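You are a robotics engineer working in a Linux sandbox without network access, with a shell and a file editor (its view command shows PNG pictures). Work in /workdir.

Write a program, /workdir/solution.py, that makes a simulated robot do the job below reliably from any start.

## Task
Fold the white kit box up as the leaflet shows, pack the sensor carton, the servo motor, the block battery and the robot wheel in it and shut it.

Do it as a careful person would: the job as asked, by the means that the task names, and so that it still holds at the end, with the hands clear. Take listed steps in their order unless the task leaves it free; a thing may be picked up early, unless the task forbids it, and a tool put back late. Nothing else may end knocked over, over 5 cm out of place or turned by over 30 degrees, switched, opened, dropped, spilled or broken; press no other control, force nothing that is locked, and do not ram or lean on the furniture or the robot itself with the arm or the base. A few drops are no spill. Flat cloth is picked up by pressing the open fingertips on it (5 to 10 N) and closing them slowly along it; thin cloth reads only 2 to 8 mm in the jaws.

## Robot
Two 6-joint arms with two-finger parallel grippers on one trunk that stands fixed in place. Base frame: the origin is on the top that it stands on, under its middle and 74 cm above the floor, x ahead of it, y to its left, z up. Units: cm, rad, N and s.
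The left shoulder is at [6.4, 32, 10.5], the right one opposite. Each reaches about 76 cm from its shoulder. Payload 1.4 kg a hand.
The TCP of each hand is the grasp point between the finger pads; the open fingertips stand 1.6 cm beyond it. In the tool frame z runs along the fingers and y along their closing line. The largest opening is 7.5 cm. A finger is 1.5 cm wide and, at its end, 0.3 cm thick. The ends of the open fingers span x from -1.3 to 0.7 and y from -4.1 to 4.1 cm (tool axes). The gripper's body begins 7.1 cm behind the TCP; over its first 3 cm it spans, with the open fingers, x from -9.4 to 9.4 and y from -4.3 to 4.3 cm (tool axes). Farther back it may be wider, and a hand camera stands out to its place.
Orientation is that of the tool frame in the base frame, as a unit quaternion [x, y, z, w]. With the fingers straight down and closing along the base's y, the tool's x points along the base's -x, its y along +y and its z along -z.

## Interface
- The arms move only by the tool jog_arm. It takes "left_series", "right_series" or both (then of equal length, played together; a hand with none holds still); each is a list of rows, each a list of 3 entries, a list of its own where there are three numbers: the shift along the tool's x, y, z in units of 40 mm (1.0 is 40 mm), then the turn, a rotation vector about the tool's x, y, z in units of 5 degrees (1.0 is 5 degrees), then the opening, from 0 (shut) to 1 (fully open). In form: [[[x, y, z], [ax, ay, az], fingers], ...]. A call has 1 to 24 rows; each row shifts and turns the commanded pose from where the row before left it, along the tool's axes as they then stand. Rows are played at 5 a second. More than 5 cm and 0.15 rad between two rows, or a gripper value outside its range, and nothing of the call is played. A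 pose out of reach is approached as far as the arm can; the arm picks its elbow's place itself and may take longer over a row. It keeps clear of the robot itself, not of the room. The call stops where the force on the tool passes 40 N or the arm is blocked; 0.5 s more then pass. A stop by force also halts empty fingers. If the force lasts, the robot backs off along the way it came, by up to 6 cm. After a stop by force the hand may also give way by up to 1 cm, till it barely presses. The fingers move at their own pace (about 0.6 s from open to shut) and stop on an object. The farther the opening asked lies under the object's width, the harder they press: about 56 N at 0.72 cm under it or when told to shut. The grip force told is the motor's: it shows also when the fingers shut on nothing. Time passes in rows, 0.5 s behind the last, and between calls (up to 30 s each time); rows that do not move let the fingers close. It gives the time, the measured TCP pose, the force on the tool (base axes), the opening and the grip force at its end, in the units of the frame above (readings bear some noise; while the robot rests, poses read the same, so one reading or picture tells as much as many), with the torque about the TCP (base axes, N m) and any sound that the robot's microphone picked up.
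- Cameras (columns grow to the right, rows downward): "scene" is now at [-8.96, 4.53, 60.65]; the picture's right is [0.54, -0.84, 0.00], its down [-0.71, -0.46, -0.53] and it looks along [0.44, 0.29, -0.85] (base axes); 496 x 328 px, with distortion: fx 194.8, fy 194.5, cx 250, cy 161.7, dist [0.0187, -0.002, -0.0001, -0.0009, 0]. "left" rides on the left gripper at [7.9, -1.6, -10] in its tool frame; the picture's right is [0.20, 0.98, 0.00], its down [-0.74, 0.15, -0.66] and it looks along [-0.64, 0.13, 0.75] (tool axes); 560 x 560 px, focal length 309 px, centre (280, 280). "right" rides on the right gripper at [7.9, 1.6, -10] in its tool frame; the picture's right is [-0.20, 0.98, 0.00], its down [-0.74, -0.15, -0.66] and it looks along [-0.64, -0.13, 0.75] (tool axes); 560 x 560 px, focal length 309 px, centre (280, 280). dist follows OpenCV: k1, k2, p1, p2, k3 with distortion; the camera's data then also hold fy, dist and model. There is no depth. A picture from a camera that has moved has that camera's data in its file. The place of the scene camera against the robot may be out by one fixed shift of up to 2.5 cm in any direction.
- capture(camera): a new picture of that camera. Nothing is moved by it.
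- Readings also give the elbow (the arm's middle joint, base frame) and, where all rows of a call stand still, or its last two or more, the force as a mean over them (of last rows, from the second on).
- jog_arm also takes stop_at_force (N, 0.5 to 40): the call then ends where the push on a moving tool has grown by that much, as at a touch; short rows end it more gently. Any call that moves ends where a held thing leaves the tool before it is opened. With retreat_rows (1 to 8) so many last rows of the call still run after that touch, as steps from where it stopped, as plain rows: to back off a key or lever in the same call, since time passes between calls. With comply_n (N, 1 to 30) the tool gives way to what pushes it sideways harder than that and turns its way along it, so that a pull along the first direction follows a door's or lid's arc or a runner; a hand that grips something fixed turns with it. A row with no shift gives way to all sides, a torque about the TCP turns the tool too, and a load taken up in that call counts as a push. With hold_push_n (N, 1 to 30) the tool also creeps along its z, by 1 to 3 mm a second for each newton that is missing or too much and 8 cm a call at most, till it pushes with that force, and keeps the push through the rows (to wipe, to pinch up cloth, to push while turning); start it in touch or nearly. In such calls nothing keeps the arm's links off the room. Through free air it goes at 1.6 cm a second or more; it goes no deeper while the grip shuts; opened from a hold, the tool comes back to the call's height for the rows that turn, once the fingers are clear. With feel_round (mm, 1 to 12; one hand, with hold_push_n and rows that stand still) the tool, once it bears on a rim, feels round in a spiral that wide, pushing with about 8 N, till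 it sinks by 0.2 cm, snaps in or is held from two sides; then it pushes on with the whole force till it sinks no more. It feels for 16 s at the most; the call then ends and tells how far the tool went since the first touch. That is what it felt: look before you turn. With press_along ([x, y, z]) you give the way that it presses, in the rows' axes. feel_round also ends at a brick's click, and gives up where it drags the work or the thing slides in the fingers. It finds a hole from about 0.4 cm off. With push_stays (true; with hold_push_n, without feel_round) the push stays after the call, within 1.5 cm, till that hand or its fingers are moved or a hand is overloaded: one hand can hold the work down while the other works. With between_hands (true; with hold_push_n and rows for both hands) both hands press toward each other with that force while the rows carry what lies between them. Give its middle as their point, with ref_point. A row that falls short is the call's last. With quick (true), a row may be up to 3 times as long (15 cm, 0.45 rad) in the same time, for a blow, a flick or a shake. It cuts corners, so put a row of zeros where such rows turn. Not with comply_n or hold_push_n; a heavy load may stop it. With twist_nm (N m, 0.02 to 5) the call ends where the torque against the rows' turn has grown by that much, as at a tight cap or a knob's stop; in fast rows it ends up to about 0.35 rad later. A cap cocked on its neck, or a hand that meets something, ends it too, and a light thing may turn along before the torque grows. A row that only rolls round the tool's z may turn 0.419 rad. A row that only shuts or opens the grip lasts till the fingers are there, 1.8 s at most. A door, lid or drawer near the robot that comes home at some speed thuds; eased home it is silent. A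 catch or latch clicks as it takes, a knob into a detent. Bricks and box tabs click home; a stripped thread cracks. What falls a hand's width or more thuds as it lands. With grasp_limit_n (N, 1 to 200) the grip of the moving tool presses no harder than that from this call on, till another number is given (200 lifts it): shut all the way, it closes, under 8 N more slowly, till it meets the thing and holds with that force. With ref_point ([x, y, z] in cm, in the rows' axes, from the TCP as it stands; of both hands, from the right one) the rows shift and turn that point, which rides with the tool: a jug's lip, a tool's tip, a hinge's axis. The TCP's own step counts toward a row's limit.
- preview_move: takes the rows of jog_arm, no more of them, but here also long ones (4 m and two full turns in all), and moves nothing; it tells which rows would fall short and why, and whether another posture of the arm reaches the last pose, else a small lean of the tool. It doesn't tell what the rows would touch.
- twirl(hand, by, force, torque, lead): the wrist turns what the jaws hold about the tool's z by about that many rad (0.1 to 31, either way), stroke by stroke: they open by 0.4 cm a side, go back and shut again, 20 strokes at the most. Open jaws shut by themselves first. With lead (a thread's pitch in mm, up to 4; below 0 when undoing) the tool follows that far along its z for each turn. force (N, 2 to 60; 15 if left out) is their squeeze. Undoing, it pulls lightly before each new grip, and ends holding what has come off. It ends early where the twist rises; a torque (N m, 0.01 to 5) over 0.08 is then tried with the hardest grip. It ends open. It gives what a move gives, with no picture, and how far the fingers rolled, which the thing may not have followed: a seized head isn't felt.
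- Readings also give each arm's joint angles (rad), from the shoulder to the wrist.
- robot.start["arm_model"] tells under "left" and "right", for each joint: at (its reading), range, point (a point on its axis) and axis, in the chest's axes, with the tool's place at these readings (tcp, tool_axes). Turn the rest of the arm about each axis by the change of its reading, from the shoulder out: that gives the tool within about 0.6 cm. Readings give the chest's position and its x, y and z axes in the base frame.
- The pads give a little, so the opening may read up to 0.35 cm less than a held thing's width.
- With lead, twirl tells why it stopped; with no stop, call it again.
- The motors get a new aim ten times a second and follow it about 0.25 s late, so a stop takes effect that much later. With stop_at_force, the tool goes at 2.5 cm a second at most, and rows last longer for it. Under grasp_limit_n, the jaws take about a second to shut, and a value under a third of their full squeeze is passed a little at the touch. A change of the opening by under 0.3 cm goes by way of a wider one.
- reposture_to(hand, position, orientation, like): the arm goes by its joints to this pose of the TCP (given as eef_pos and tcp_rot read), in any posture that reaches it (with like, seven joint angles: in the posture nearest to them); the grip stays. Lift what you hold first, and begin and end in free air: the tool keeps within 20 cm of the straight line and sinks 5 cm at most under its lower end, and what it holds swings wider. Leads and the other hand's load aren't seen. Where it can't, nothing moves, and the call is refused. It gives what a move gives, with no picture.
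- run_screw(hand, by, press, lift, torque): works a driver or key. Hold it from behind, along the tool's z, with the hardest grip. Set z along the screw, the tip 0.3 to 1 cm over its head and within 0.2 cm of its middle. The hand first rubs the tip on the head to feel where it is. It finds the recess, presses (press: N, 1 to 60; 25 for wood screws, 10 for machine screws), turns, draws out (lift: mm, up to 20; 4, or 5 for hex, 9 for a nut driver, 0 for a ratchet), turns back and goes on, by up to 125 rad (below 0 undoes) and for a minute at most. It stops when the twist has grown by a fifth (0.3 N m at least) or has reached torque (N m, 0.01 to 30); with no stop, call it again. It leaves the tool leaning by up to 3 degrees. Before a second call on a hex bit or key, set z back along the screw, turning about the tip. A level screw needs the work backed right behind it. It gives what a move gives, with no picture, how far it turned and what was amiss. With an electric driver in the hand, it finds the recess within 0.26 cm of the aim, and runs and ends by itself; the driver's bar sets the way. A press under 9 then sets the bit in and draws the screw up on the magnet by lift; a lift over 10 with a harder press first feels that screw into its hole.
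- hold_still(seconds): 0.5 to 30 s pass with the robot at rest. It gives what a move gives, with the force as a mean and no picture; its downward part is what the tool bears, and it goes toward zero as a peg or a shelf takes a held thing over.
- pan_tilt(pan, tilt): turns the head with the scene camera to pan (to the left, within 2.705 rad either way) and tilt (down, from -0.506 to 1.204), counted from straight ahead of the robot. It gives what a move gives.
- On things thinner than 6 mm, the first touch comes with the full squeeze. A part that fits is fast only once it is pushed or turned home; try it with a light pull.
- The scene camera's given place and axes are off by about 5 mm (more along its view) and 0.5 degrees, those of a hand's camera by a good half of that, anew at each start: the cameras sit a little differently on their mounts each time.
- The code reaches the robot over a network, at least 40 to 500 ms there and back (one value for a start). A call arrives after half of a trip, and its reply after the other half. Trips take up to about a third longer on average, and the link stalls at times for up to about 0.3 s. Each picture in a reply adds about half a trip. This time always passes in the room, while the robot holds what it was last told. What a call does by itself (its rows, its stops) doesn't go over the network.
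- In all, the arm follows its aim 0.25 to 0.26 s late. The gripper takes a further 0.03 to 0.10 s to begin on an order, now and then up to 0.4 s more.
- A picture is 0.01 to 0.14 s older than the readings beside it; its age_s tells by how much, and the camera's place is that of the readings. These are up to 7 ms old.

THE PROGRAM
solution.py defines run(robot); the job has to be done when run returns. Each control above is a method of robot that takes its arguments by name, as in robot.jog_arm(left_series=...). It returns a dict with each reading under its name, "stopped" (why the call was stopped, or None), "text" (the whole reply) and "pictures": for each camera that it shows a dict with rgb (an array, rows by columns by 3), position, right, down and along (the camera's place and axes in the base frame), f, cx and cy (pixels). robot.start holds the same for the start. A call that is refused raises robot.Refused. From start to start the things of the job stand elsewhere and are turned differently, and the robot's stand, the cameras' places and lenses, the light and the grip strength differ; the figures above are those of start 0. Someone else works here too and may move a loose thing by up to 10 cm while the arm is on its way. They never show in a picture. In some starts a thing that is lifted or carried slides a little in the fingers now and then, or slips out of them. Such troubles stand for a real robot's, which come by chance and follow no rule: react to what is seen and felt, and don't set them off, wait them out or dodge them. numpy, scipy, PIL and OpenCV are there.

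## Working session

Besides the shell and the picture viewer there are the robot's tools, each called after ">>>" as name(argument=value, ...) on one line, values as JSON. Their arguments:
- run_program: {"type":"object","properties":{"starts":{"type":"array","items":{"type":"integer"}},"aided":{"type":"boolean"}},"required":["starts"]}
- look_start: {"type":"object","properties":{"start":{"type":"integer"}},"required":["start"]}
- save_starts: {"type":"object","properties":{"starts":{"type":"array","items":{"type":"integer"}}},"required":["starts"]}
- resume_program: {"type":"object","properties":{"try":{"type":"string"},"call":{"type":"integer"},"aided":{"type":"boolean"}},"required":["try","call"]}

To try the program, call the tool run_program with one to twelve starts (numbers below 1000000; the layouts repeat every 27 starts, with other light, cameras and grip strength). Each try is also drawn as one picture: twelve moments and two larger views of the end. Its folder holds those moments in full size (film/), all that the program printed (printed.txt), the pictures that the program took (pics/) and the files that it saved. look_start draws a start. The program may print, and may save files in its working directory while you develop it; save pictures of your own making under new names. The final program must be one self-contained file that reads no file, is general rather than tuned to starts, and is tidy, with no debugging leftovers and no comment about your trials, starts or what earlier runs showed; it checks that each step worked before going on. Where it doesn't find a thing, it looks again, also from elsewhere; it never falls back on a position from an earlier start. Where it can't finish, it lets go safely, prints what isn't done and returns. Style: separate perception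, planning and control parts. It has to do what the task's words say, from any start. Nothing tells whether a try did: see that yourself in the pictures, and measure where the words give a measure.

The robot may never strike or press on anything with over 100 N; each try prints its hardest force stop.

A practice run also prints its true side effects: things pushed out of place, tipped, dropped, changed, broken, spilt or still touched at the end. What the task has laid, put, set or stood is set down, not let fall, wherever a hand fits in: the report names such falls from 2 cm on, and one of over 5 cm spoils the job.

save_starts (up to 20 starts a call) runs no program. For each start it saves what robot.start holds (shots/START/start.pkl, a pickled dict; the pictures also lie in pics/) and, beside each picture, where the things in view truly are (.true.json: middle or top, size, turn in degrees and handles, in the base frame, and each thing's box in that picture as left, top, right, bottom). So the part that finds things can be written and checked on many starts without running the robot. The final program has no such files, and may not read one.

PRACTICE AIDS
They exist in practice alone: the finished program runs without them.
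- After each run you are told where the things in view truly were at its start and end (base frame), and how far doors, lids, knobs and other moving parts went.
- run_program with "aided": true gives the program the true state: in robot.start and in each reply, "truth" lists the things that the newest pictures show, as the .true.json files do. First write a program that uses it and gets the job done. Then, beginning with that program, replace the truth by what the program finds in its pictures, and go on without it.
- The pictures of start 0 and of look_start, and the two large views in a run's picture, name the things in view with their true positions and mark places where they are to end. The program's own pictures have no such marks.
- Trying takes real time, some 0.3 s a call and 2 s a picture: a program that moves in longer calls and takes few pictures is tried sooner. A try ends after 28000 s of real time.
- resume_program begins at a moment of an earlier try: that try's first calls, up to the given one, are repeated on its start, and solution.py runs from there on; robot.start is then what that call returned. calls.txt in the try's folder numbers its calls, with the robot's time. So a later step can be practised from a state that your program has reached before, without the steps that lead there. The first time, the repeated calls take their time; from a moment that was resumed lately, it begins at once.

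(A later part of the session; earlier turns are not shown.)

```bash
cd /workdir; cat > /tmp/e.py <<'E'
import sys; sys.path.insert(0,'tools'); from ed import *
p='src/d_control.py'
sub(p,"""class Blocked(Exception):
    pass
""","""class Blocked(Exception):
    pass


class OutOfReach(Blocked):
    pass
""")
sub(p,"""        self.aim, self.carrying = {hand: self.joints(hand) for hand in HANDS}, {}
""","""        self.aim, self.carrying, self.adrift = {hand: self.joints(hand) for hand in HANDS}, {}, set(HANDS)
""")
sub(p,"""[waypoints[-1] + self.lead[hand]]]})

""","""[waypoints[-1] + self.lead[hand]]]})
        self.anchor(hand)

    def anchor(self, hand):
        \"\"\"Rows go from the last commanded pose, which a stop leaves unknown; this sets it to the aim outright.\"\"\"
        if hand in self.adrift:
            p, R = forward(hand, self.aim[hand])
            with contextlib.suppress(self.robot.Refused):
                self.reading = self.robot.reposture_to(hand=hand, position=p.tolist(), orientation=Rotation.from_matrix(R).as_quat().tolist(),
                                                       like=self.reading[hand + '_joint angles'])
                self.adrift.remove(hand)
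                if self.reading['stopped']:
                    self.lose_aims()

    def lose_aims(self):
        self.aim, self.adrift = {hand: self.joints(hand) for hand in HANDS}, set(HANDS)

""")
sub(p,"""            if stopped:
                self.aim = {hand: self.joints(hand) for hand in HANDS}
""","""            if stopped:
                self.lose_aims()
""")
sub(p,"""                self.goal.update({hand: self.joints(hand) for hand in (HANDS if stopped else part)})
                raise Blocked(stopped or 'the arm does not reach there')
""","""                for hand in HANDS if stopped else part:
                    self.goal[hand] = self.joints(hand)
                    self.adrift.add(hand)
                    self.anchor(hand)
                raise Blocked(stopped) if stopped else OutOfReach('the arm does not reach there')
""")

p='src/c_plan.py'
sub(p,"""    def box_clearance(self, centres, radii, panels):
        return card_clearance((centres - self.estimate.origin) @ self.estimate.heading, radii, panels)
""","""    def in_box_frame(self, points):
        return (points - self.estimate.origin) @ self.estimate.heading

    def box_clearance(self, centres, radii, panels):
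        return card_clearance(self.in_box_frame(centres), radii, panels)

    def panels(self):
        \"\"\"The raised panels; a lid that is down may spring up again.\"\"\"
        angles = self.estimate.angles
        return raised_panels([angles] + [{**angles, **SPRUNG_LID}] * bool(angles['lid'] > 75))
""")
sub(p,"other=other, panels=raised_panels([self.estimate.angles]))","other=other, panels=self.panels())")
p='src/b_track.py'
sub(p,"""SPRUNG = dict(zip(FRONT_PARTS, (50, 5, 76)))  # how the front rests once it has been rolled and has not caught
""","""SPRUNG_FRONT = dict(zip(FRONT_PARTS, (50, 5, 76)))  # how the front rests once it has been rolled and has not caught
SPRUNG_LID = {'back wall': 52, 'lid': 50}
""")
sub(p,"solve([self.former, SPRUNG])","solve([self.former, SPRUNG_FRONT, SPRUNG_LID])")

p='src/c_zplanner.py'
sub(p,"""    def space(self, hand, q, opening, panels, skip):
        \"\"\"The room that the arm has at these angles and aims, and the balls that it then fills.\"\"\"
""","""    def space(self, hand, q, opening, panels, skip, shift=0 * X, spin=np.eye(3)):
        \"\"\"The room that the arm has at these angles and aims, with the box moved so, and the balls that it then fills.\"\"\"
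""")
sub(p,"self.room.box_clearance(centres[0, :, skip:], radii[skip:], panels)], 0)","card_clearance((self.room.in_box_frame(centres[0, :, skip:]) - shift) @ spin, radii[skip:], panels)], 0)")
sub(p,"for (cost, option, _), a, b in","for (cost, option, path), a, b in")
sub(p,"opening[a:b], panels, task.touching)","opening[a:b], panels, task.touching, *task.box_motion(path))")
sub(p,"4.0, other, raised_panels([self.estimate.angles])) > 2.5]","4.0, other, self.room.panels()) > 2.5]")
sub(p,"""        for by in hovers(places)[:-1]:
            hover, room = self.reach(hand, tcp + by, axes, 0 * Z)
            margin = np.minimum(margin, room)
""","""        on_the_way = [self.reach(hand, tcp + by, axes, 0 * Z) for by in hovers(places)[:-1]]
        for hover, room in on_the_way:
            margin = np.minimum(margin, room)
""")
sub(p,"""        return worth[order], places[ok][order], axes[ok][order], points[ok][order], balls
""","""        order = ok[order]
        return worth, places[order], axes[order], points[order], np.array([hover[0, order] for hover, _ in on_the_way]), balls
""")
sub(p,"""        order = ok[order]
""","""        worth, order = worth[order], ok[order]
""")
sub(p,"best first: worth, places, axes, points and balls.","best first: worth, places, axes, points, hovers and balls.")
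sub(p,"value, places, axes, points, (held, sizes) =","value, places, axes, points, hover, (held, sizes) =")
sub(p,"""                gap = mutual_clearance((held[chunk], sizes), swept) - ARMS_APART
""","""                gap = mutual_clearance((held[chunk], sizes), swept) - ARMS_APART
                if task.holder_moves:
                    gap = np.minimum(gap, 1.5 * mutual_clearance(arm_balls(OTHER[hand], hover[:, chunk], 0.0), (centres[0], radii)).min(0))
""")

p='src/c_shapes.py'
sub(p,"""    `outcome` has the angles that hinges are expected to be left at, with their spreads.
""","""    `outcome` has the angles that hinges are expected to be left at, with their spreads, and `undone` those that
    they spring to if the work fails. With `holder_moves`, the other hand comes or goes while this one is at its last stop.
""")
sub(p,"""tuple(PANELS), 0.0, 0, None, (), 0.1, False
""","""tuple(PANELS), 0.0, 0, None, (), 0.1, False
    undone, holder_moves = {}, False
""")
sub(p,"""    def follow_up(self""","""    def box_motion(self, path):
        \"\"\"How the box is shifted and turned at the stops of a path.\"\"\"
        return 0 * X, np.eye(3)

    def follow_up(self""")
sub(p,"""('bottom',), -22 * Z, -0.7, True
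""","""('bottom',), -22 * Z, -0.7, True
    undone, holder_moves = {'front wall': (55, 15), 'wall top': (30, 15), 'inner wall': (65, 15)}, True
""")
sub(p,"""    hold_on, hold_force, hold_clears = ('wall top',), -26 * Z, WALLS + BACK_EARS
""","""    hold_on, hold_force, hold_clears, holder_moves = ('wall top',), -28 * (Z + 0.2 * X), WALLS + BACK_EARS, True
""")
sub(p,"""-22 * Z - 4 * X, LID_PARTS, -0.6
""","""-22 * Z - 4 * X, LID_PARTS, -0.6
    undone, holder_moves = {name: (angle, 12) for name, angle in SPRUNG_LID.items()}, True
""")
sub(p,"self.poses, self.still = poses, {}\n","self.poses, self.still = poses, {name: angles[name] for name in LID_PARTS if angles['back wall'] > 9}\n")
sub(p,"""    def legs(self, name, blades, lean):
""","""    def box_motion(self, path):
        spins = np.array([stop.axes @ path[0].axes.T for stop in path])
        return ([stop.place for stop in path] - spins @ path[0].place)[:, None] * [1, 1, 0], spins

    def legs(self, name, blades, lean):
""")

p='src/e_job.py'
sub(p,"""        self.task = self.choice = None
""","""        self.task, self.choice, self.undone = None, None, {}
""")
sub(p,"""        for tilt in (1.1, 0.9, None):
""","""        leaflet_showed = 0.3
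        for tilt in (1.1, 0.9, None):
""")
sub(p,"""            if leaflet_shows > 0.3:
                self.room.solids['leaflet'] = Solid(leaflet + unit(leaflet - leaflet.mean(0)))
""","""            if leaflet_shows > leaflet_showed:
                self.room.solids['leaflet'], leaflet_showed = Solid(leaflet + unit(leaflet - leaflet.mean(0))), leaflet_shows
""")
sub(p,"""                free = now.but(opening=min(width + 2.5, FULL_OPENING) if width > 0.15 and hand not in self.arms.carrying else now.opening)
""","""                wider = FULL_OPENING if self.undone else min(width + 2.5, FULL_OPENING)
                free = now.but(opening=wider if width > 0.15 and hand not in self.arms.carrying else now.opening)
""")
sub(p,"""        self.note('ready', hand)
        return hand, legs
""","""        self.note('ready', hand)
        self.undone = task.undone
        return hand, legs
""")
sub(p,"""        self.follow(hand, leave, 200)
        self.estimate.box_may_have_moved(0.3, 0.01)
""","""        self.follow(hand, leave, 200)
        self.undone = {}
        self.estimate.box_may_have_moved(0.3, 0.01)
""")
sub(p,"""        for _ in range(6):
            self.slide(moves.way_to(goal))""","""        for slides in range(6):
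            self.slide(moves.way_to(goal))""")
sub(p,"moves.poses[goal]) < 1.5:","moves.poses[goal]) < 1.5 + slides:")
sub(p,"""                 task.outcome if latched else {'front wall': (55, 15), 'wall top': (30, 15), 'inner wall': (65, 15)})
""","""                 task.outcome if latched else task.undone)
""")
sub(p,"""2),
                 task.outcome if latched""","2), task.outcome if latched")
sub(p,"""            self.follow(other, between(last, press))
""","""            with contextlib.suppress(OutOfReach):
                self.follow(other, between(last, press))
""")
cut(p,"    def shut_lid(self, task):","    def perform(",'''    def shut_lid(self, task):
        """One hand swings the lid down and backs it, the other tucks the flap in; then the first presses the lid home."""
        hand, (arc,) = self.begin(task)
        other, press = OTHER[hand], task.sequel(hand, self.choice[2])
        option = self.option_for(press)
        tuck, (spread, backing, *keeping, home, leave) = press.sequel(hand, option), press.legs(*option)
        tucking = tuck.legs(*self.option_for(tuck))
        self.follow(hand, arc)
        self.arms.wait(task.dwell)
        self.note('bent', hand)
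        self.expect({name: (task.swung(task.end)[name], 6) for name in task.hinges})
        self.park(other)
        self.follow(hand, through(arc[-1:] + spread, 0.5) + backing)
        self.note('backing', hand)
        self.expect({name: (press.still[name], 5) for name in task.hinges})
        self.holding[hand] = backing[-1]
        self.tuck_flap(other, tucking, keeping)
        self.follow(hand, home)
        self.lean_on(hand, home[-1], 15)
        self.note('pressed', hand)
        del self.holding[hand]
        self.end(hand, leave, task.outcome)

    def tuck_flap(self, hand, legs, backing):
        """Folds the flap in against the other hand, pushing harder if that takes more, and guides it down."""
        def together(own, others):
            self.arms.follow({arm: self.on_box([stop.but(force=stop.force + way * more * X) for stop in stops])
                              for arm, stops, way in ((hand, own, -1), (OTHER[hand], others, 1))})
            self.note('tuck', OTHER[hand])
            self.note('tuck %.1f' % more, hand)

        (approach, fold_in, guide, away), (folding, entering, keeping), more = legs, backing, 0.0
        self.fly(hand, approach[0])
        self.look(hand)
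        self.glide(hand, approach)
        self.arms.settle(hand)
        self.follow(hand, between(approach[-1], fold_in[0], 0.7))
        self.note('at flap', hand)
        together(fold_in, folding)
        for _ in range(2):
            missing = self.missing_force(hand, fold_in[-1])
            if missing > 0.5:
                more = min(more + missing, 4)
                together(fold_in[-1:], folding[-1:])
        together(guide, entering)
        more = 0.0
        together(away, keeping)

''')
cut(p,"    def lean_on(","    def go_to(",'''    def missing_force(self, hand, stop):
        """How much harder a hand has to push to get to this stop."""
        way = unit(stop.force)
        lag, give = (vector @ self.estimate.heading @ way for vector in self.arms.lag_and_give(hand, *self.on_box([stop.but(force=way)])))
        return (abs(lag) > 0.08) * lag / (give + 0.05)

    def lean_on(self, hand, stop, seconds):
        """Brings a hand to a stop against the spring of the card and keeps it there, with whatever force that takes."""
        way, force, until = unit(stop.force), 0.8 * np.linalg.norm(stop.force), self.arms.reading['time'] + seconds + 2
        while (left := until - self.arms.reading['time']) > 0.5:
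            self.follow(hand, [stop.but(force=force * way)])
            before, force = force, np.clip(force + self.missing_force(hand, stop), 0, 13)
            if force == before:
                self.arms.wait(np.clip(left - 1, 0.5, 5))

''')
sub(p,"""        self.task, self.choice = None, (0, 'left', None)
""","""        self.task, self.choice, self.undone = None, (0, 'left', None), {}
""")
sub(p,"""                for name in doubtful:
                    self.estimate.expect(name, self.angles[name], 12)
""","""                self.expect({**{name: (self.angles[name], 12) for name in doubtful}, **self.undone})
""")
sub(p,"""        last_seen = dict.fromkeys(PARTS, self.tray)
        for _ in range(30):""","""        self.expect({name: (self.angles[name], 0) for name in FRONT_PARTS + FRONT_EARS})
        last_seen = dict.fromkeys(PARTS, self.tray)
        for _ in range(20):""")
sub(p,"self.fold_up([STAGES[4], LAST_STAGE])","self.fold_up([LAST_STAGE])")
sub(p,"""        found = self.see_part(self.hand_view(hand), part.name)
        del self.parts[part.name]
        if found is None:
            return False
        moved, (part, turned) = np.linalg.norm(found[0] - part.place), part.seen_at(*found)
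        if moved > 2.5 or turned > 0.25:
            self.parts[part.name] = part
            return False
""","""        view = self.hand_view(hand)
        del self.parts[part.name]
        if found := self.see_part(view, part.name):
            moved, (part, turned) = np.linalg.norm(found[0] - part.place), part.seen_at(*found)
            if moved > 2.5 or turned > 0.25:
                self.parts[part.name] = part
                return False
        else:
            near = spot_part([view], part.name, self.room.table_edges)
            self.tries[part.name] += 1
            if self.tries[part.name] < 2 or near is None or np.linalg.norm(near - part.place) > 2:
                return False
""")
E
python3 /tmp/e.py; grep -n "^HINGE_GROUPS\|^FRONT_PARTS\|^FRONT_EARS\|^WALLS" src/*.py; bash /tmp/t13.sh | cut -c1-200; cat tools/dry.py
```

```text
src/a_geometry.py:207:WALLS = ('side', 1), ('side', -1)
src/a_geometry.py:208:FRONT_PARTS = 'front wall', 'wall top', 'inner wall'
src/a_geometry.py:209:FRONT_EARS, BACK_EARS = ((('front ear', 1), ('front ear', -1)), (('back ear', 1), ('back ear', -1)))
src/b_track.py:178:HINGE_GROUPS = [FRONT_PARTS, ('back wall', 'lid')] + [(name,) for name in WALLS + FRONT_EARS + BACK_EARS + LID_EDGES]
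Traceback (most recent call last):	  File "/tmp/mimsrc.py", line 2185, in anchor
  File "/tmp/mimsrc.py", line 3030, in f	    out = getattr(self.r, n)(**k); self.log.append((n, k, dict(out)))
          ~~~~~~~^^^^^^^^^^^	AttributeError: 'Sim' object has no attribute 'reposture_to'
Traceback (most recent call last):	  File "/tmp/mimsrc.py", line 2185, in anchor
  File "/tmp/mimsrc.py", line 3030, in f	    out = getattr(self.r, n)(**k); self.log.append((n, k, dict(out)))
          ~~~~~~~^^^^^^^^^^^	AttributeError: 'Sim' object has no attribute 'reposture_to'
Traceback (most recent call last):	  File "/tmp/mimsrc.py", line 2185, in anchor
  File "/tmp/mimsrc.py", line 3030, in f	    out = getattr(self.r, n)(**k); self.log.append((n, k, dict(out)))
          ~~~~~~~^^^^^^^^^^^	AttributeError: 'Sim' object has no attribute 'reposture_to'
Traceback (most recent call last):	  File "/tmp/mimsrc.py", line 2185, in anchor
  File "/tmp/mimsrc.py", line 3030, in f	    out = getattr(self.r, n)(**k); self.log.append((n, k, dict(out)))
          ~~~~~~~^^^^^^^^^^^	AttributeError: 'Sim' object has no attribute 'reposture_to'
Traceback (most recent call last):	  File "/tmp/mimsrc.py", line 2185, in anchor
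  File "/tmp/mimsrc.py", line 3030, in f	    out = getattr(self.r, n)(**k); self.log.append((n, k, dict(out)))
          ~~~~~~~^^^^^^^^^^^	AttributeError: 'Sim' object has no attribute 'reposture_to'
Traceback (most recent call last):	  File "/tmp/mimsrc.py", line 2185, in anchor
  File "/tmp/mimsrc.py", line 3030, in f	    out = getattr(self.r, n)(**k); self.log.append((n, k, dict(out)))
          ~~~~~~~^^^^^^^^^^^	AttributeError: 'Sim' object has no attribute 'reposture_to'
Traceback (most recent call last):	  File "/tmp/mimsrc.py", line 2185, in anchor
  File "/tmp/mimsrc.py", line 3030, in f	    out = getattr(self.r, n)(**k); self.log.append((n, k, dict(out)))
          ~~~~~~~^^^^^^^^^^^	AttributeError: 'Sim' object has no attribute 'reposture_to'
--- {'seed': 1, 'err': 0.004, 'box': (26, 0, 180), } None	--- {'seed': 2, 'err': 0.004, 'box': (26, 0, 180), , 'strong': 1.25} None
--- {'seed': 3, 'err': 0.004, 'box': (26, 0, 180), , 'strong': 0.8} None	--- {'seed': 4, 'err': 0.004, 'box': (26, 0, 0), } None
--- {'seed': 5, 'err': 0.004, 'box': (30, -5, 20), } None	--- {'seed': 7, 'err': 0.004, 'box': (30, 7, 150), } None
--- {'seed': 12, 'err': 0.004, 'box': (34, 0, 60), } None	
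Traceback (most recent call last):	  File "/tmp/mimsrc.py", line 2185, in anchor
  File "/tmp/mimsrc.py", line 3030, in f	    out = getattr(self.r, n)(**k); self.log.append((n, k, dict(out)))
          ~~~~~~~^^^^^^^^^^^	AttributeError: 'Sim' object has no attribute 'reposture_to'
Traceback (most recent call last):	  File "/tmp/mimsrc.py", line 2185, in anchor
  File "/tmp/mimsrc.py", line 3030, in f	    out = getattr(self.r, n)(**k); self.log.append((n, k, dict(out)))
          ~~~~~~~^^^^^^^^^^^	AttributeError: 'Sim' object has no attribute 'reposture_to'
Traceback (most recent call last):	  File "/tmp/mimsrc.py", line 2185, in anchor
  File "/tmp/mimsrc.py", line 3030, in f	    out = getattr(self.r, n)(**k); self.log.append((n, k, dict(out)))
          ~~~~~~~^^^^^^^^^^^	AttributeError: 'Sim' object has no attribute 'reposture_to'
Traceback (most recent call last):	  File "/tmp/mimsrc.py", line 2185, in anchor
  File "/tmp/mimsrc.py", line 3030, in f	    out = getattr(self.r, n)(**k); self.log.append((n, k, dict(out)))
          ~~~~~~~^^^^^^^^^^^	AttributeError: 'Sim' object has no attribute 'reposture_to'
Traceback (most recent call last):	  File "/tmp/mimsrc.py", line 2185, in anchor
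  File "/tmp/mimsrc.py", line 3030, in f	    out = getattr(self.r, n)(**k); self.log.append((n, k, dict(out)))
          ~~~~~~~^^^^^^^^^^^	AttributeError: 'Sim' object has no attribute 'reposture_to'
Traceback (most recent call last):	  File "/tmp/mimsrc.py", line 2185, in anchor
  File "/tmp/mimsrc.py", line 3030, in f	    out = getattr(self.r, n)(**k); self.log.append((n, k, dict(out)))
          ~~~~~~~^^^^^^^^^^^	AttributeError: 'Sim' object has no attribute 'reposture_to'
Traceback (most recent call last):	  File "/tmp/mimsrc.py", line 2185, in anchor
  File "/tmp/mimsrc.py", line 3030, in f	    out = getattr(self.r, n)(**k); self.log.append((n, k, dict(out)))
          ~~~~~~~^^^^^^^^^^^	AttributeError: 'Sim' object has no attribute 'reposture_to'
--- {'seed': 9, 'err': 0.004, 'box': (34, 5, 120), } None	--- {'seed': 10, 'err': 0.004, 'box': (22, 4, 170), } None
--- {'seed': 11, 'err': 0.004, 'box': (28, -8, 200), } None	--- {'seed': 13, 'err': 0.004, 'box': (24, 8, -20), } None
--- {'seed': 14, 'err': 0.004, 'box': (30, 0, 190), , 'strong': 1.15} None	--- {'seed': 15, 'err': 0.004, 'box': (26, -3, 10), , 'strong': 0.85} None
--- {'seed': 6, 'err': 0.004, 'box': (26, 0, 180), , 'angles': {'right side': 88, 'left side': 88, 'right front ear': 90, 'left front ear': 90, 'right back ear': 88, 'left back ear': 88, 'front wall':
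# the whole plan with ideal outcomes and no physics: finds planning dead ends
import sys; sys.path.insert(0,'/workdir/tools')
from lib import *
import traceback
ROOMS=pickle.load(open('/workdir/tools/rooms.pkl','rb'))
class FakeArms(Arms):
    forced=None
    def joints(s,h): return s.goal[h] if hasattr(s,'goal') else Arms.joints(s,h)
    def width(s,h): return s.forced if s.forced else s.opening[h] if hasattr(s,'opening') else 7.5
    def play(s,aims,grip_limit=None):
        for h,p in aims.items(): s.aim[h],s.opening[h]=p[-1]
    def settle(s,*a): pass
    def wait(s,t): pass
class Dry(Job):
    def __init__(s,layout,seed):
        s.R=R=ROOMS[layout]; robot=type('R',(),dict(start=dict(R['start'],time=0)))(); Job.__init__(s,robot); s.arms=FakeArms(robot,s.estimate); s.out=[]; s.rng=np.random.default_rng(seed); s.t0=time.process_time()
        s.estimate.x[:36]=np.r_[Estimate.ARM_SPREAD,Estimate.ARM_SPREAD]*s.rng.normal(size=36); s.estimate.covariance*=.02
    def scan_room(s):
        R=s.R; s.room.furnish(R['edges'],R['kinds']); s.estimate.place_box(R['box'],.1,.01); s.place_tray(R['tray']); L=R['leaflet']; s.room.solids['leaflet']=Solid(L+unit(L-L.mean(0)))
    def calibrate(s,h): pass
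    def check_tray(s,v): pass
    def views_of(s,*a): pass
    def look(s,h):
        s.estimate.angle_spread={k:v and .7 for k,v in s.estimate.angle_spread.items()}; return True
    def steer(s,h,stops): s.follow(h,stops); return stops[-1]
    def lean_on(s,*a): pass
    def roll_front(s,task):
        s.arms.forced=.8
        try: Job.roll_front(s,task)
        finally: s.arms.forced=None
    def latch_front(s,h,p,t):
        r=Job.latch_front(s,h,p,t); s.arms.clicks+=2; return r
    def hand_view(s,h): return None
    def see_part(s,v,n):
        if n in s.packed: return s.on_table(PARTS[n][1]),s.estimate.x[38]+np.pi/2
        c,y=s.R['parts'].get(n,(s.R['tray'],0)); return np.array([*c[:2],.4]),np.radians(y)
    def overlook(s,*a): Job.overlook(s,*a); return True
    def take(s,h,p,o):
        s.arms.forced=p.across(o[0])-.1
        try: return Job.take(s,h,p,o)
        finally: s.arms.forced=None
    def note(s,tag,hand=None):
        if tag.startswith('=='): w=tag.split(); s.out.append(w[1][:5]+':'+''.join(x.strip("(',)")[:2] for x in w[2:]))
        elif tag=='ready' and s.choice: s.out[-1]+='[%.1f]'%s.choice[0]
        elif tag.startswith('goal'): s.out.append('\n   >'+' '.join(tag[5:].replace('. ',' ').split()))
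        elif tag.startswith('BLOCK'): s.out.append('\n   !!'+tag[8:])
        if time.process_time()-s.t0>700: raise Failed('cpu')
def one(a):
    d=Dry(*a)
    try: d.carry_out()
    except Exception: d.out.append(traceback.format_exc(limit=-3))
    print('L%d/%d cpu %.0f moves %d: %s'%(*a,time.process_time()-d.t0,sum(o.startswith('\n   >') for o in d.out),' '.join(d.out)),flush=True)
if __name__=='__main__':
    import multiprocessing as mp
    seed=int(sys.argv[2]); mp.Pool(int(sys.argv[1])).map(one,[(int(l),seed) for l in sys.argv[3:]] or [(l,seed) for l in sorted(ROOMS)],1)
```

```bash
cd /workdir; cat > /tmp/e.py <<'E'
import sys; sys.path.insert(0,'tools'); from ed import *
p='dev/harness.py'
sub(p,"""        if sim:
            self.room.walls""","""        if sim:
            self.arms.anchor = lambda hand: None
            self.room.walls""")
sub(p,"""out = getattr(self.r, n)(**k); self.log.append((n, k, dict(out)))
""","""try: out = getattr(self.r, n)(**k)
            except self.Refused as e: print('  ! refused', n, str(e)[:90]); raise
            self.log.append((n, k, self.small(out, n)))
            if out.get('stopped'): print('  ! call', len(self.log) - 1, n, out['stopped'][11:75], [out[h + '_ft_force'] for h in HANDS])
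""")
sub(p,"self.log = [('start', {}, dict(robot.start))]; self.states = {}\n","""self.log = [('start', {}, self.small(robot.start, ''))]; self.states = {}
    def small(self, out, n):
        pics = {c: {**p, 'rgb': cv2.imencode('.jpg', np.asarray(p['rgb'])[..., ::-1], [1, 90, cv2.IMWRITE_JPEG_SAMPLING_FACTOR, cv2.IMWRITE_JPEG_SAMPLING_FACTOR_444])[1].tobytes()} for c, p in out.get('pictures', {}).items() if n == 'capture'}
        return {**out, 'pictures': pics, 'text': out.get('text', '') if out.get('stopped') else ''}
""")
sub(p,"""        pickle.dump(rec.log, open('log.pkl', 'wb')); pickle""","""        for i in range(0, len(rec.log), 400): pickle.dump(rec.log[i:i + 400], open('log%d.pkl' % (i // 400), 'wb'))
        pickle""")
p='tools/lib.py'
sub(p,"return pickle.load(open(d+'/log.pkl','rb')),pickle","return [x for f in sorted(glob.glob(d+'/log*.pkl')) for x in pickle.load(open(f,'rb'))],pickle")
open(p,'a').write('''
def picture(log,i):
    p=dict(list(log[i][2]['pictures'].values())[0])
    if isinstance(p['rgb'],bytes): p['rgb']=cv2.imdecode(np.frombuffer(p['rgb'],np.uint8),1)[...,::-1].copy()
    return p
def captures(log):
    t=0; out=[]
    for i,(n,k,r) in enumerate(log):
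        t=r.get('time',t)
        if n=='capture': out.append((t,i,k['camera']))
    return out
''')
p='tools/dry.py'
sub(p,"    def wait(s,t): pass\n","    def wait(s,t): pass\n    def anchor(s,h): pass\n")
E
python3 /tmp/e.py; sed -i 's/2>&1 | sed/2>\&1 | grep -vE "^ |^Trace" | sed/' /tmp/t13.sh; bash /tmp/t13.sh | cut -c1-150 | sed "s/'err': 0.004, //"; (python3 tools/dry.py 2 1 0 3 7 9 16 25 22 4 > /tmp/dry.txt 2>&1 &)
```

```text
--- {'seed': 1, 'box': (26, 0, 180), } None	flap max 106.0 [87, 91, 86] ('right', (180, 0.0, 30, 0)) [ 0.9  0.2 -0. ] {('left cam', 'lid
--- {'seed': 2, 'box': (26, 0, 180), , 'strong': 1.25} None	flap max 104.0 [87, 93, 84] ('right', (180, 0.0, 30, 0)) [ 0.3  0.  -0. ] {}
--- {'seed': 3, 'box': (26, 0, 180), , 'strong': 0.8} None	flap max 105.0 [87, 96, 80] ('right', (180, 0.0, 30, 0)) [ 0.  0. -0.] {}
--- {'seed': 4, 'box': (26, 0, 0), } None	flap max 104.0 [87, 95, 82] ('left', (0, 0.0, 30, 0)) [ 0.1 -0.  -0. ] {}
--- {'seed': 5, 'box': (30, -5, 20), } None	flap max 103.0 [87, 96, 80] ('left', (0, 0.0, 30, 0)) [ 0.1 -0.  -0. ] {}
--- {'seed': 7, 'box': (30, 7, 150), } None	flap max 105.0 [86, 90, 87] ('right', (180, 0.0, 30, 0)) [ 0.3  0.  -0. ] {}
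--- {'seed': 12, 'box': (34, 0, 60), } None	flap max 103.0 [87, 95, 82] ('left', (180, 3.0, 30, 0)) [ 0.  0. -0.] {}
Changed: the box has moved	--- {'seed': 9, 'box': (34, 5, 120), } None
--- {'seed': 10, 'box': (22, 4, 170), } None	flap max 103.0 [87, 94, 83] ('right', (180, 0.0, 30, 0)) [ 0.2  0.  -0. ] {}
--- {'seed': 11, 'box': (28, -8, 200), } None	flap max 102.0 [87, 95, 82] ('right', (180, 0.0, 30, 18)) [ 0.1  0.  -0. ] {}
--- {'seed': 13, 'box': (24, 8, -20), } None	flap max 101.0 [87, 96, 80] ('left', (0, 0.0, 30, -18)) [ 0.1 -0.  -0. ] {}
--- {'seed': 14, 'box': (30, 0, 190), , 'strong': 1.15} None	flap max 100.0 [87, 94, 83] ('right', (180, 0.0, 30, 0)) [ 0.1  0.  -0. ] {
--- {'seed': 15, 'box': (26, -3, 10), , 'strong': 0.85} None	flap max 103.0 [87, 96, 80] ('left', (0, 0.0, 30, 0)) [ 0.1 -0.  -0. ] {}
--- {'seed': 6, 'box': (26, 0, 180), , 'angles': {'right side': 88, 'left side': 88, 'right front ear': 90, 'left front ear': 90, 'right
```

```bash
cd /workdir; b(){ echo "seed=$1,err=.004,box=($2),items=items(($2))${3:+,$3}"; }; f(){ sed -E "s/'items': \{.*\)\}//; s/back wall\/. back ear [0-9]+, //g" | cut -c1-250; }; cat > /tmp/p11.py <<'E'
_c=Dev.confirm
def confirm(d,h,hs=()):
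    _note(d,'confirm',h); _note(d,'confirm',OTHER[h]); print({k:(s.place,s.axes.round(2).tolist()) for k,s in d.holding.items()}); _c(d,h,hs)
Dev.confirm=confirm
E
python3 mim/go.py exp/p7.py,/tmp/p11.py "$(b 9 34,5,120)" 2>&1 | f | head -9;  python3 mim/go.py exp/p7.py,/tmp/p11.py  "$(b 1 26,0,180)" | f | sed -n 5,11p
```

```text
Traceback (most recent call last):
  File "/tmp/mimsrc.py", line 3136, in confirm
    _note(d,'confirm',h); _note(d,'confirm',OTHER[h]); print({k:(s.place,s.axes.round(2).tolist()) for k,s in d.holding.items()}); _c(d,h,hs)
                                                                                                                                   ~~^^^^^^^^
  File "/tmp/mimsrc.py", line 2391, in confirm
    raise Changed('the box has moved')
Changed: the box has moved
--- {'seed': 9, 'err': 0.004, 'box': (34, 5, 120), } None
confirm t5 [ 6.3 10.9  8.1] F[-0. -2. -0.] w-0.12 FW=90 WT=90 IW=90 BW=45 FL=42 S+=89 fe+=90 be+=88 W+=100 S-=89 fe-=90 be-=88 W-=100 | 
confirm t10 [-21.1  -0.   13.2] F[ 2. -0. -2.] w-0.12  | r front ear/front wall 1, l front ear/front wall 1, wall top/l f-1 0 24
confirm t10 [ 6.4 -6.6  5.1] F[ -6.   0. -24.] w-0.12  | r front ear/front wall 1, l front ear/front wall 1, wall top/l f-1 0 24
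{'left': (array([ 6.36, -6.8 ,  4.99]), [[-0.41, 0.82, -0.4], [0.8, 0.53, 0.27], [0.43, -0.21, -0.88]])}
ready   t13 [1.2 r 180 0.0 30 0] hold [ 6.36 -6.8 ] lean 29  | r front ear/front wall 1, l front ear/front wall 1, wall top/l f-1 0 24
bent    t26 [-1.9  0.   9.5] F[ 11.   0. -18.] w-0.12 BW=90 LID=41 FL=9 be+=90 be-=90 box [ 0.8  0.1 -0. ] [ 0. -0. -1.] HITS {('left cam', 'lid flap'): 8.4} | lid/r f1 0 17, l cam/lid flap 6
backing t35 [-4.8 -0.   5. ] F[ 4.  1. -8.] w6.30 LID=62 FL=39 box [ 1.5 -0.  -0. ] [-0.  0. -2.] HITS {('left cam', 'lid flap'): 5.8} | lid/r f1 0 6
at flap t40 [ 8.7 -0.   6. ] F[-0. -0. -1.] w-0.12  | lid/r f1 0 6
```

```bash
cd /workdir; sed -i 's/self.swung(total) for total in np.linspace(self.start, end, 8)\]/self.swung(total) for total in np.linspace(self.start, end, 16)]/' src/c_shapes.py; b(){ echo "seed=$1,err=.004,box=($2),items=items(($2))${3:+,$3}"; }; f(){ sed -E "s/'items': \{.*\)\}//; s/back wall\/. back ear [0-9]+, //g" | cut -c1-250; }; python3 mim/go.py exp/p7.py,/tmp/p11.py "$(b 9 34,5,120)" 2>/dev/null | f | tail -4;  python3 mim/go.py exp/p7.py,/tmp/p11.py  "$(b 1 26,0,180)" | f | sed -n 7,10p; grep -n "cam" mim/sim.py | head -5 | cut -c1-300
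```

```text
{}
confirm t12 [-20.5  -1.5  12.4] F[ 1.  1. -2.] w-0.12 BW=35 LID=-2 | wall top/l f1 0 25
confirm t12 [6.2 6.7 5.4] F[ -4.  -4. -26.] w-0.14  | wall top/l f1 0 25
{'left': (array([6.36, 6.8 , 4.99]), [[-1.0, 0.0, 0.0], [0.0, 0.73, -0.68], [0.0, -0.68, -0.73]])}
{'left': (array([ 6.36, -6.8 ,  4.99]), [[-0.41, 0.82, -0.4], [0.8, 0.53, 0.27], [0.43, -0.21, -0.88]])}
ready   t13 [1.2 r 180 0.0 30 0] hold [ 6.36 -6.8 ] lean 29  | r front ear/front wall 1, l front ear/front wall 1, wall top/l f-1 0 24
bent    t26 [-1.9  0.   9.5] F[ 11.   0. -18.] w-0.12 BW=90 LID=41 FL=9 be+=90 be-=90 box [ 0.8  0.1 -0. ] [ 0. -0. -1.] HITS {('left cam', 'lid flap'): 8.4} | lid/r f1 0 17, l cam/lid flap 6
backing t35 [-4.8 -0.   5. ] F[ 4.  1. -8.] w6.30 LID=62 FL=39 box [ 1.5 -0.  -0. ] [-0.  0. -2.] HITS {('left cam', 'lid flap'): 5.8} | lid/r f1 0 6
59:            {G('cam','box',size='.015 .018 .016',pos=f'.085 {.016*k} -.107',mass=.01)}{G('stalk','capsule',size=.008,fromto=f'-.01 0 -.125 .08 {.016*k} -.12',mass=.01)}
99:            if any(k in a+b for k in ('motor','rail','cam','stalk','fore','upper','w4')) and 'servo' not in a+b or ('left f' in a+b and 'right f' in a+b and a.count('finger')+b.count('finger')==2): s.hits[a,b]=round(max(f,s.hits.get((a,b),0)),1)
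```

```bash
cd /workdir; python3 - <<'E'
import sys; sys.path.insert(0,'tools'); from ed import *
sub('src/c_shapes.py',"""        self.hold_on = CORNERS if self.start < self.HELD_TILL else ()
""","""        self.hold_on = CORNERS if self.start < self.HELD_TILL else ()
        self.states += [{**state, 'flap': 0} for state in self.states[8:]]
""")
E
bash /tmp/t13.sh | cut -c1-150 | sed "s/'err': 0.004, //" | grep -v "\[8[67], 9.*{}"; sleep 420; cat /tmp/dry.txt | cut -c1-260 | grep -E "^L|!!|Not|Error|LidSh"
```

```text
--- {'seed': 1, 'box': (26, 0, 180), } None	flap max 106.0 [87, 91, 86] ('right', (180, 0.0, 30, 0)) [ 0.9  0.2 -0. ] {('left cam', 'lid
Changed: the box has moved	--- {'seed': 9, 'box': (34, 5, 120), } None
--- {'seed': 14, 'box': (30, 0, 190), , 'strong': 1.15} None	flap max 100.0 [87, 94, 83] ('right', (180, 0.0, 30, 0)) [ 0.1  0.  -0. ] {
--- {'seed': 6, 'box': (26, 0, 180), , 'angles': {'right side': 88, 'left side': 88, 'right front ear': 90, 'left front ear': 90, 'right
L0/1 cpu 45 moves 6: EdgeL:si1[1.0] Overb:si1[2.2] EdgeL:si-1[1.5] Overb:si-1[2.5] move:inwa 
   >[ 26 -2 270.02] 2.0 5[1.5] LidLi:bawa[1.8] LidSw:bawa[1.4] pack:seca[0.6] pack:semo[0.9] pack:blba[0.8] pack:rowh[1.4] LidSh:li[1.0]
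Not done: pack the parts, shut the lid (the sensor carton is out of reach).
L3/1 cpu 52 moves 8: EdgeL:si1[0.5] Overb:si1[2.6] EdgeL:si-1[0.4] move:si-1 
Not done: fold the box up, pack the parts, shut the lid (the side is out of reach).
L9/1 cpu 22 moves 6: EdgeL:si1[0.3] Overb:si1[1.6] move:si-1 
   !!the hands do not reach it move:si-1 
   !!the hands do not reach it move:si-1 
   !!the hands do not reach it move:si-1 
   !!the hands do not reach it move:si-1 
   !!the hands do not reach it move:si-1 
   !!the hands do not reach it
L7/1 cpu 48 moves 7: EdgeL:si1[1.4] Overb:si1[2.0] move:si-1 
   >[ 28 -2 310.02] 1.2 2[1.5] LidSh:li[1.9]
L25/1 cpu 64 moves 8: EdgeL:si1[0.1] Overb:si1[1.8] move:si-1 
   >[ 18 2 110.01] 1.1 6[1.5][1.5] LidSh:li[1.7]
L22/1 cpu 71 moves 10: EdgeL:si1[1.5] Overb:si1[2.6] EdgeL:si-1[0.9] Overb:si-1[1.9] move:inwa 
   >[ 28 -18 310.02] 0.9 5[1.5] LidSh:li[1.4]
L4/1 cpu 54 moves 8: EdgeL:si1[1.4] Overb:si1[2.6] EdgeL:si-1[1.0] Overb:si-1[1.9] move:inwa 
   >[ 22 -12 240.02] 0.8 7[-0.3] LidSh:li[1.1]
KeyError: 16
KeyError: 16
```

```bash
cd /workdir; grep -A9 -E "^L3/|^L9/" /tmp/dry.txt | cut -c1-200 | head -22; cat > /tmp/v.py <<'E'
import sys; sys.path.insert(0,'tools'); from lib import *
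R=pickle.load(open('tools/rooms.pkl','rb'))
for l in (3,9): r=R[l]; print(l,r['edges'].round(2).tolist(),r['kinds'],r['box']*[1,1,57.3],r['tray'],r['leaflet'].mean(0),r['parts'])
E
python3 /tmp/v.py; cat > /tmp/p12.py <<'E'
_m=main
def main(d):
    d.park_both(); d.CONTACTS=0.8; d.SHOW=('step',); d.STEP=3; d.VIEW=(270,5,(0,0,10),40); d.survey=lambda *a: None
    t=LidShut(d.angles,'lid'); h,(arc,)=d.begin(t); d.follow(h,arc); d.ims=d.ims[-5:-1]
E
b(){ echo "seed=$1,err=.004,box=($2),items=items(($2))${3:+,$3}"; }; python3 mim/go.py exp/p7.py,/tmp/p12.py  "$(b 1 26,0,180)" | cut -c1-130 | tail -6
```

```text
L3/1 cpu 52 moves 8: EdgeL:si1[0.5] Overb:si1[2.6] EdgeL:si-1[0.4] move:si-1 
   >[ 22 -14 30.] 4.0 4[1.5] Overb:si-1[2.4] EdgeL:inwa[0.5] EarFo:frea1[1.3] EarFo:frea-1[1.4] move:baea1 
   >[ 30 -12 190.01] 3.1 18[1.1][1.5] EarFo:baea1[2.3] EarFo:baea-1[1.4] move:frwa 
   >None 0.0 59 move:frwa 
   >[ 28 -10 20.] 0.4 58[1.5][1.5] Front:frwa[0.3] move:wi1 
   >[ 12 -12 180.01] 4.5 1[1.5][-0.0] EdgeL:wi1[1.5] Overb:wi1[2.4] EdgeL:wi-1[1.5] Overb:wi-1[2.5] move:fl 
   >[ 30 -30 270.02] 2.6 26[-0.0] EdgeL:fl[1.4] Overb:fl[2.6] move:bawa 
   >[ 26 -10 110.01] 1.2 16[1.1] LidLi:bawa[2.0] move:bawa 
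   >[ 26 -14 270.02] 1.2 1[1.1] LidSw:bawa[1.9] pack:seca
Not done: fold the box up, pack the parts, shut the lid (the side is out of reach).
L9/1 cpu 22 moves 6: EdgeL:si1[0.3] Overb:si1[1.6] move:si-1 
   >[ 16 -14 160.01] 2.2 31[0.1] 
   !!the hands do not reach it move:si-1 
   >[ 16 -14 160.01] 2.2 31 
   !!the hands do not reach it move:si-1 
   >[ 16 -14 160.01] 2.2 31 
   !!the hands do not reach it move:si-1 
   >[ 16 -14 160.01] 2.2 31 
   !!the hands do not reach it move:si-1 
   >[ 16 -14 160.01] 2.2 31 
3 [[1.0, 0.0, 38.5], [-1.0, -0.0, 39.5], [0.0, 1.0, 76.5], [-0.0, -1.0, 43.5]] ['wall', 'floor', 'bench', 'wall'] [ 20.05 -13.9  342.74] [26.72 11.84  0.4 ] [-25.27 -15.31   8.83] {'sensor carton': ([25.5, 5.9, 1.3], -153.0), 'servo motor': ([22.0, 14.0, 1.4], -162.0), 'block battery': ([30.1, 17.5, 1.3], -151.0), 'robot wheel': ([33.5, 9.6, 1.3], -157.0)}
9 [[0.71, -0.71, 43.5], [-0.71, 0.71, 34.5], [0.71, 0.71, 63.5], [-0.71, -0.71, 57.5]] ['wall', 'floor', 'bench', 'wall'] [ 14.47 -12.95  10.87] [34.89  5.89  1.12] [-27.29  16.07   8.83] {'sensor carton': ([30.7, 3.8, 1.3], 158.0), 'servo motor': ([34.6, 11.7, 1.4], 149.0), 'block battery': ([42.5, 7.8, 1.3], 160.0), 'robot wheel': ([38.7, 0.1, 1.3], 154.0)}
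step    t19 [-5.5  0.1 12.2] F[ 3. -0. -3.] w-0.12 BW=89 LID=7 be+=90 be-=90 box [ 0.7  0.  -0. ] [-0.  0. -0.] | front wall/l f-1
step    t20 [-4.3  0.1 11.8] F[ 4. -0. -4.] w-0.12 BW=90 LID=14 box [ 0.8  0.1 -0. ] [-0.  0. -1.] | back wall/r back ear 2, back 
step    t21 [-3.   0.1 11. ] F[ 5. -0. -6.] w-0.12 LID=26 box [ 0.8  0.1 -0. ] [-0.  0. -1.] | back wall/r back ear 2, back wall/l
step    t22 [-2.6  0.  10.3] F[  7.   0. -11.] w-0.12 LID=32 box [ 0.8  0.1 -0. ] [ 0. -0. -1.] HITS {('left cam', 'lid flap'): 3.
step    t23 [-2.3  0.  10.1] F[ 11.   0. -17.] w-0.12 LID=35 FL=31 box [ 0.8  0.1 -0. ] [ 0. -0. -1.] HITS {('left cam', 'lid flap
step    t24 [-1.9  0.   9.8] F[ 12.   0. -19.] w-0.12 LID=39 FL=17 box [ 0.8  0.1 -0. ] [ 0. -0. -1.] HITS {('left cam', 'lid flap
```

```bash
cd /workdir; cat > /tmp/e.py <<'E'
import sys; sys.path.insert(0,'tools'); from ed import *
p='src/c_zplanner.py'
sub(p,"""each with a cost.\"\"\"
        found, solids, panels = [], [Solid(other.corners()) for other in others], raised_panels([self.estimate.angles])
""","""each with a cost and the balls that the arm fills.\"\"\"
        found, solids = [], [Solid(other.corners()) for other in others]
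""")
sub(p,"""                       self.room.box_clearance(centres, radii, panels).min(),
""","")
sub(p,"1.5 * max(0.5 - gap, 0), option))","1.5 * max(0.5 - gap, 0), option, (centres, radii)))")
sub(p,"""                    balls = np.vstack(centres[:, ::-2]), radii
""","""                    if task.fetching:
                        safety = min(safety, self.room.box_clearance(*task.fetching[option[:2]], panels).min() - 0.5)
                    balls = np.vstack(centres[:, ::-2]), radii
""")
p='src/c_shapes.py'
sub(p,"    undone, holder_moves = {}, False\n","    undone, holder_moves, fetching = {}, False, {}\n")
sub(p,"for cost, (yaw, lean) in grips for by in turns]\n","for cost, (yaw, lean), _ in grips for by in turns]\n        self.fetching = {option: balls for _, option, balls in grips}\n")
sub('dev/harness.py',"MOST_TIME = 2300","MOST_TIME = 2150")
E
python3 /tmp/e.py; cat > exp/all.py <<'E'
def main(d):
    import sys, traceback; sys.stdout=open('out.txt','w',1); n=[0]
    def shut_lid(task):
        n[0]+=1; print('CALL', len(d.robot.log)-1); d.mark('shut%d' % n[0])
        if n[0]>2: raise Failed('enough')
        Job.shut_lid(d, task)
    d.shut_lid=shut_lid
    try: d.carry_out()
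    except Exception as e: print('STOP',repr(e)[:150],[(f.name,f.lineno) for f in traceback.extract_tb(e.__traceback__)][-5:])
    d.note('end'); d.robot.states['room']=(d.room.table_edges,d.room.walls,{k:v.faces for k,v in d.room.solids.items()},d.tray)
E
cat tools/resume.py; timeout 300 python3 tools/dry.py 2 1 3 1 | cut -c1-200 | grep -E "^L|pack|Not|Err|!!"
```

```text
# usage: resume.py RUNDIR MARK[@CALL] -> patches solution.py with the state at that mark (or at a later call, replaying the rows)
import sys,pickle,glob,numpy as np
d=glob.glob(f'/workdir/runs/{sys.argv[1]}*')[0]; name,_,call=sys.argv[2].partition('@'); S=pickle.load(open(d+'/states.pkl','rb')); log=pickle.load(open(d+'/log.pkl','rb'))
total=len(open(d+'/calls.txt').read().strip().split('\n')); n=len(log)-1
k,st=S[name]
if call:
    exec(open('/workdir/src/a_geometry.py').read()); k2=int(call)-(total-n); st=pickle.loads(st); A=st['arms']
    for nm,kw,out in log[k+1:k2+1]:
        for h in HANDS:
            if h+'_series' in kw:
                p,R=forward(h,A['aim'][h])
                for s,w,o in kw[h+'_series']: p=p+R@np.array(s)*4; R=R@from_rotvec(np.radians(5)*np.array(w)); A['opening'][h]=o*7.5
                A['aim'][h]=inverse(h,p,R)[0]; A['goal'][h]=inverse(h,np.array(out[h+'_eef_pos']),Rotation.from_quat(out[h+'_tcp_rot']).as_matrix())[0]
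    later=[l for l in S['looks'] if l[0]>k2]; st['E']=pickle.loads(later[0][2]); st['holding']={}
    k,st=k2,pickle.dumps(st)
s=open('/workdir/solution.py').read().replace('RESUME = None','RESUME = %r'%st.hex(),1)
open('/workdir/solution.py','w').write(s); print('try',d.split('/')[-1],'call',total-n+k)
L1/1 cpu 43 moves 5: EdgeL:si-1[0.3] Overb:si-1[2.1] move:si1 
   >[ 26 -2 270.02] 1.0 5[1.1][1.5] LidSw:bawa[1.4] pack:seca[0.6] pack:semo[0.9] pack:blba[0.8] pack:rowh[1.4] LidSh:li[1.0]
L3/1 cpu 66 moves 10: EdgeL:si1[0.5] Overb:si1[2.6] EdgeL:si-1[0.4] move:si-1 
   >[ 26 -14 270.02] 1.2 1[1.1] LidSw:bawa[1.9] pack:seca 
   >[ 28 -10 200.01] 1.4 0[1.5] pack:seca[1.0] pack:semo[0.9] pack:blba[0.4] pack:rowh[0.8] move:li 
```

```bash
cd /workdir; ./mk.sh exp/all.py; cp -r src old/src_050; (for s in 2 3 4; do python3 tools/dry.py 2 $s; done > /tmp/dry.txt 2>&1 &)
```

```text
(no output)
```

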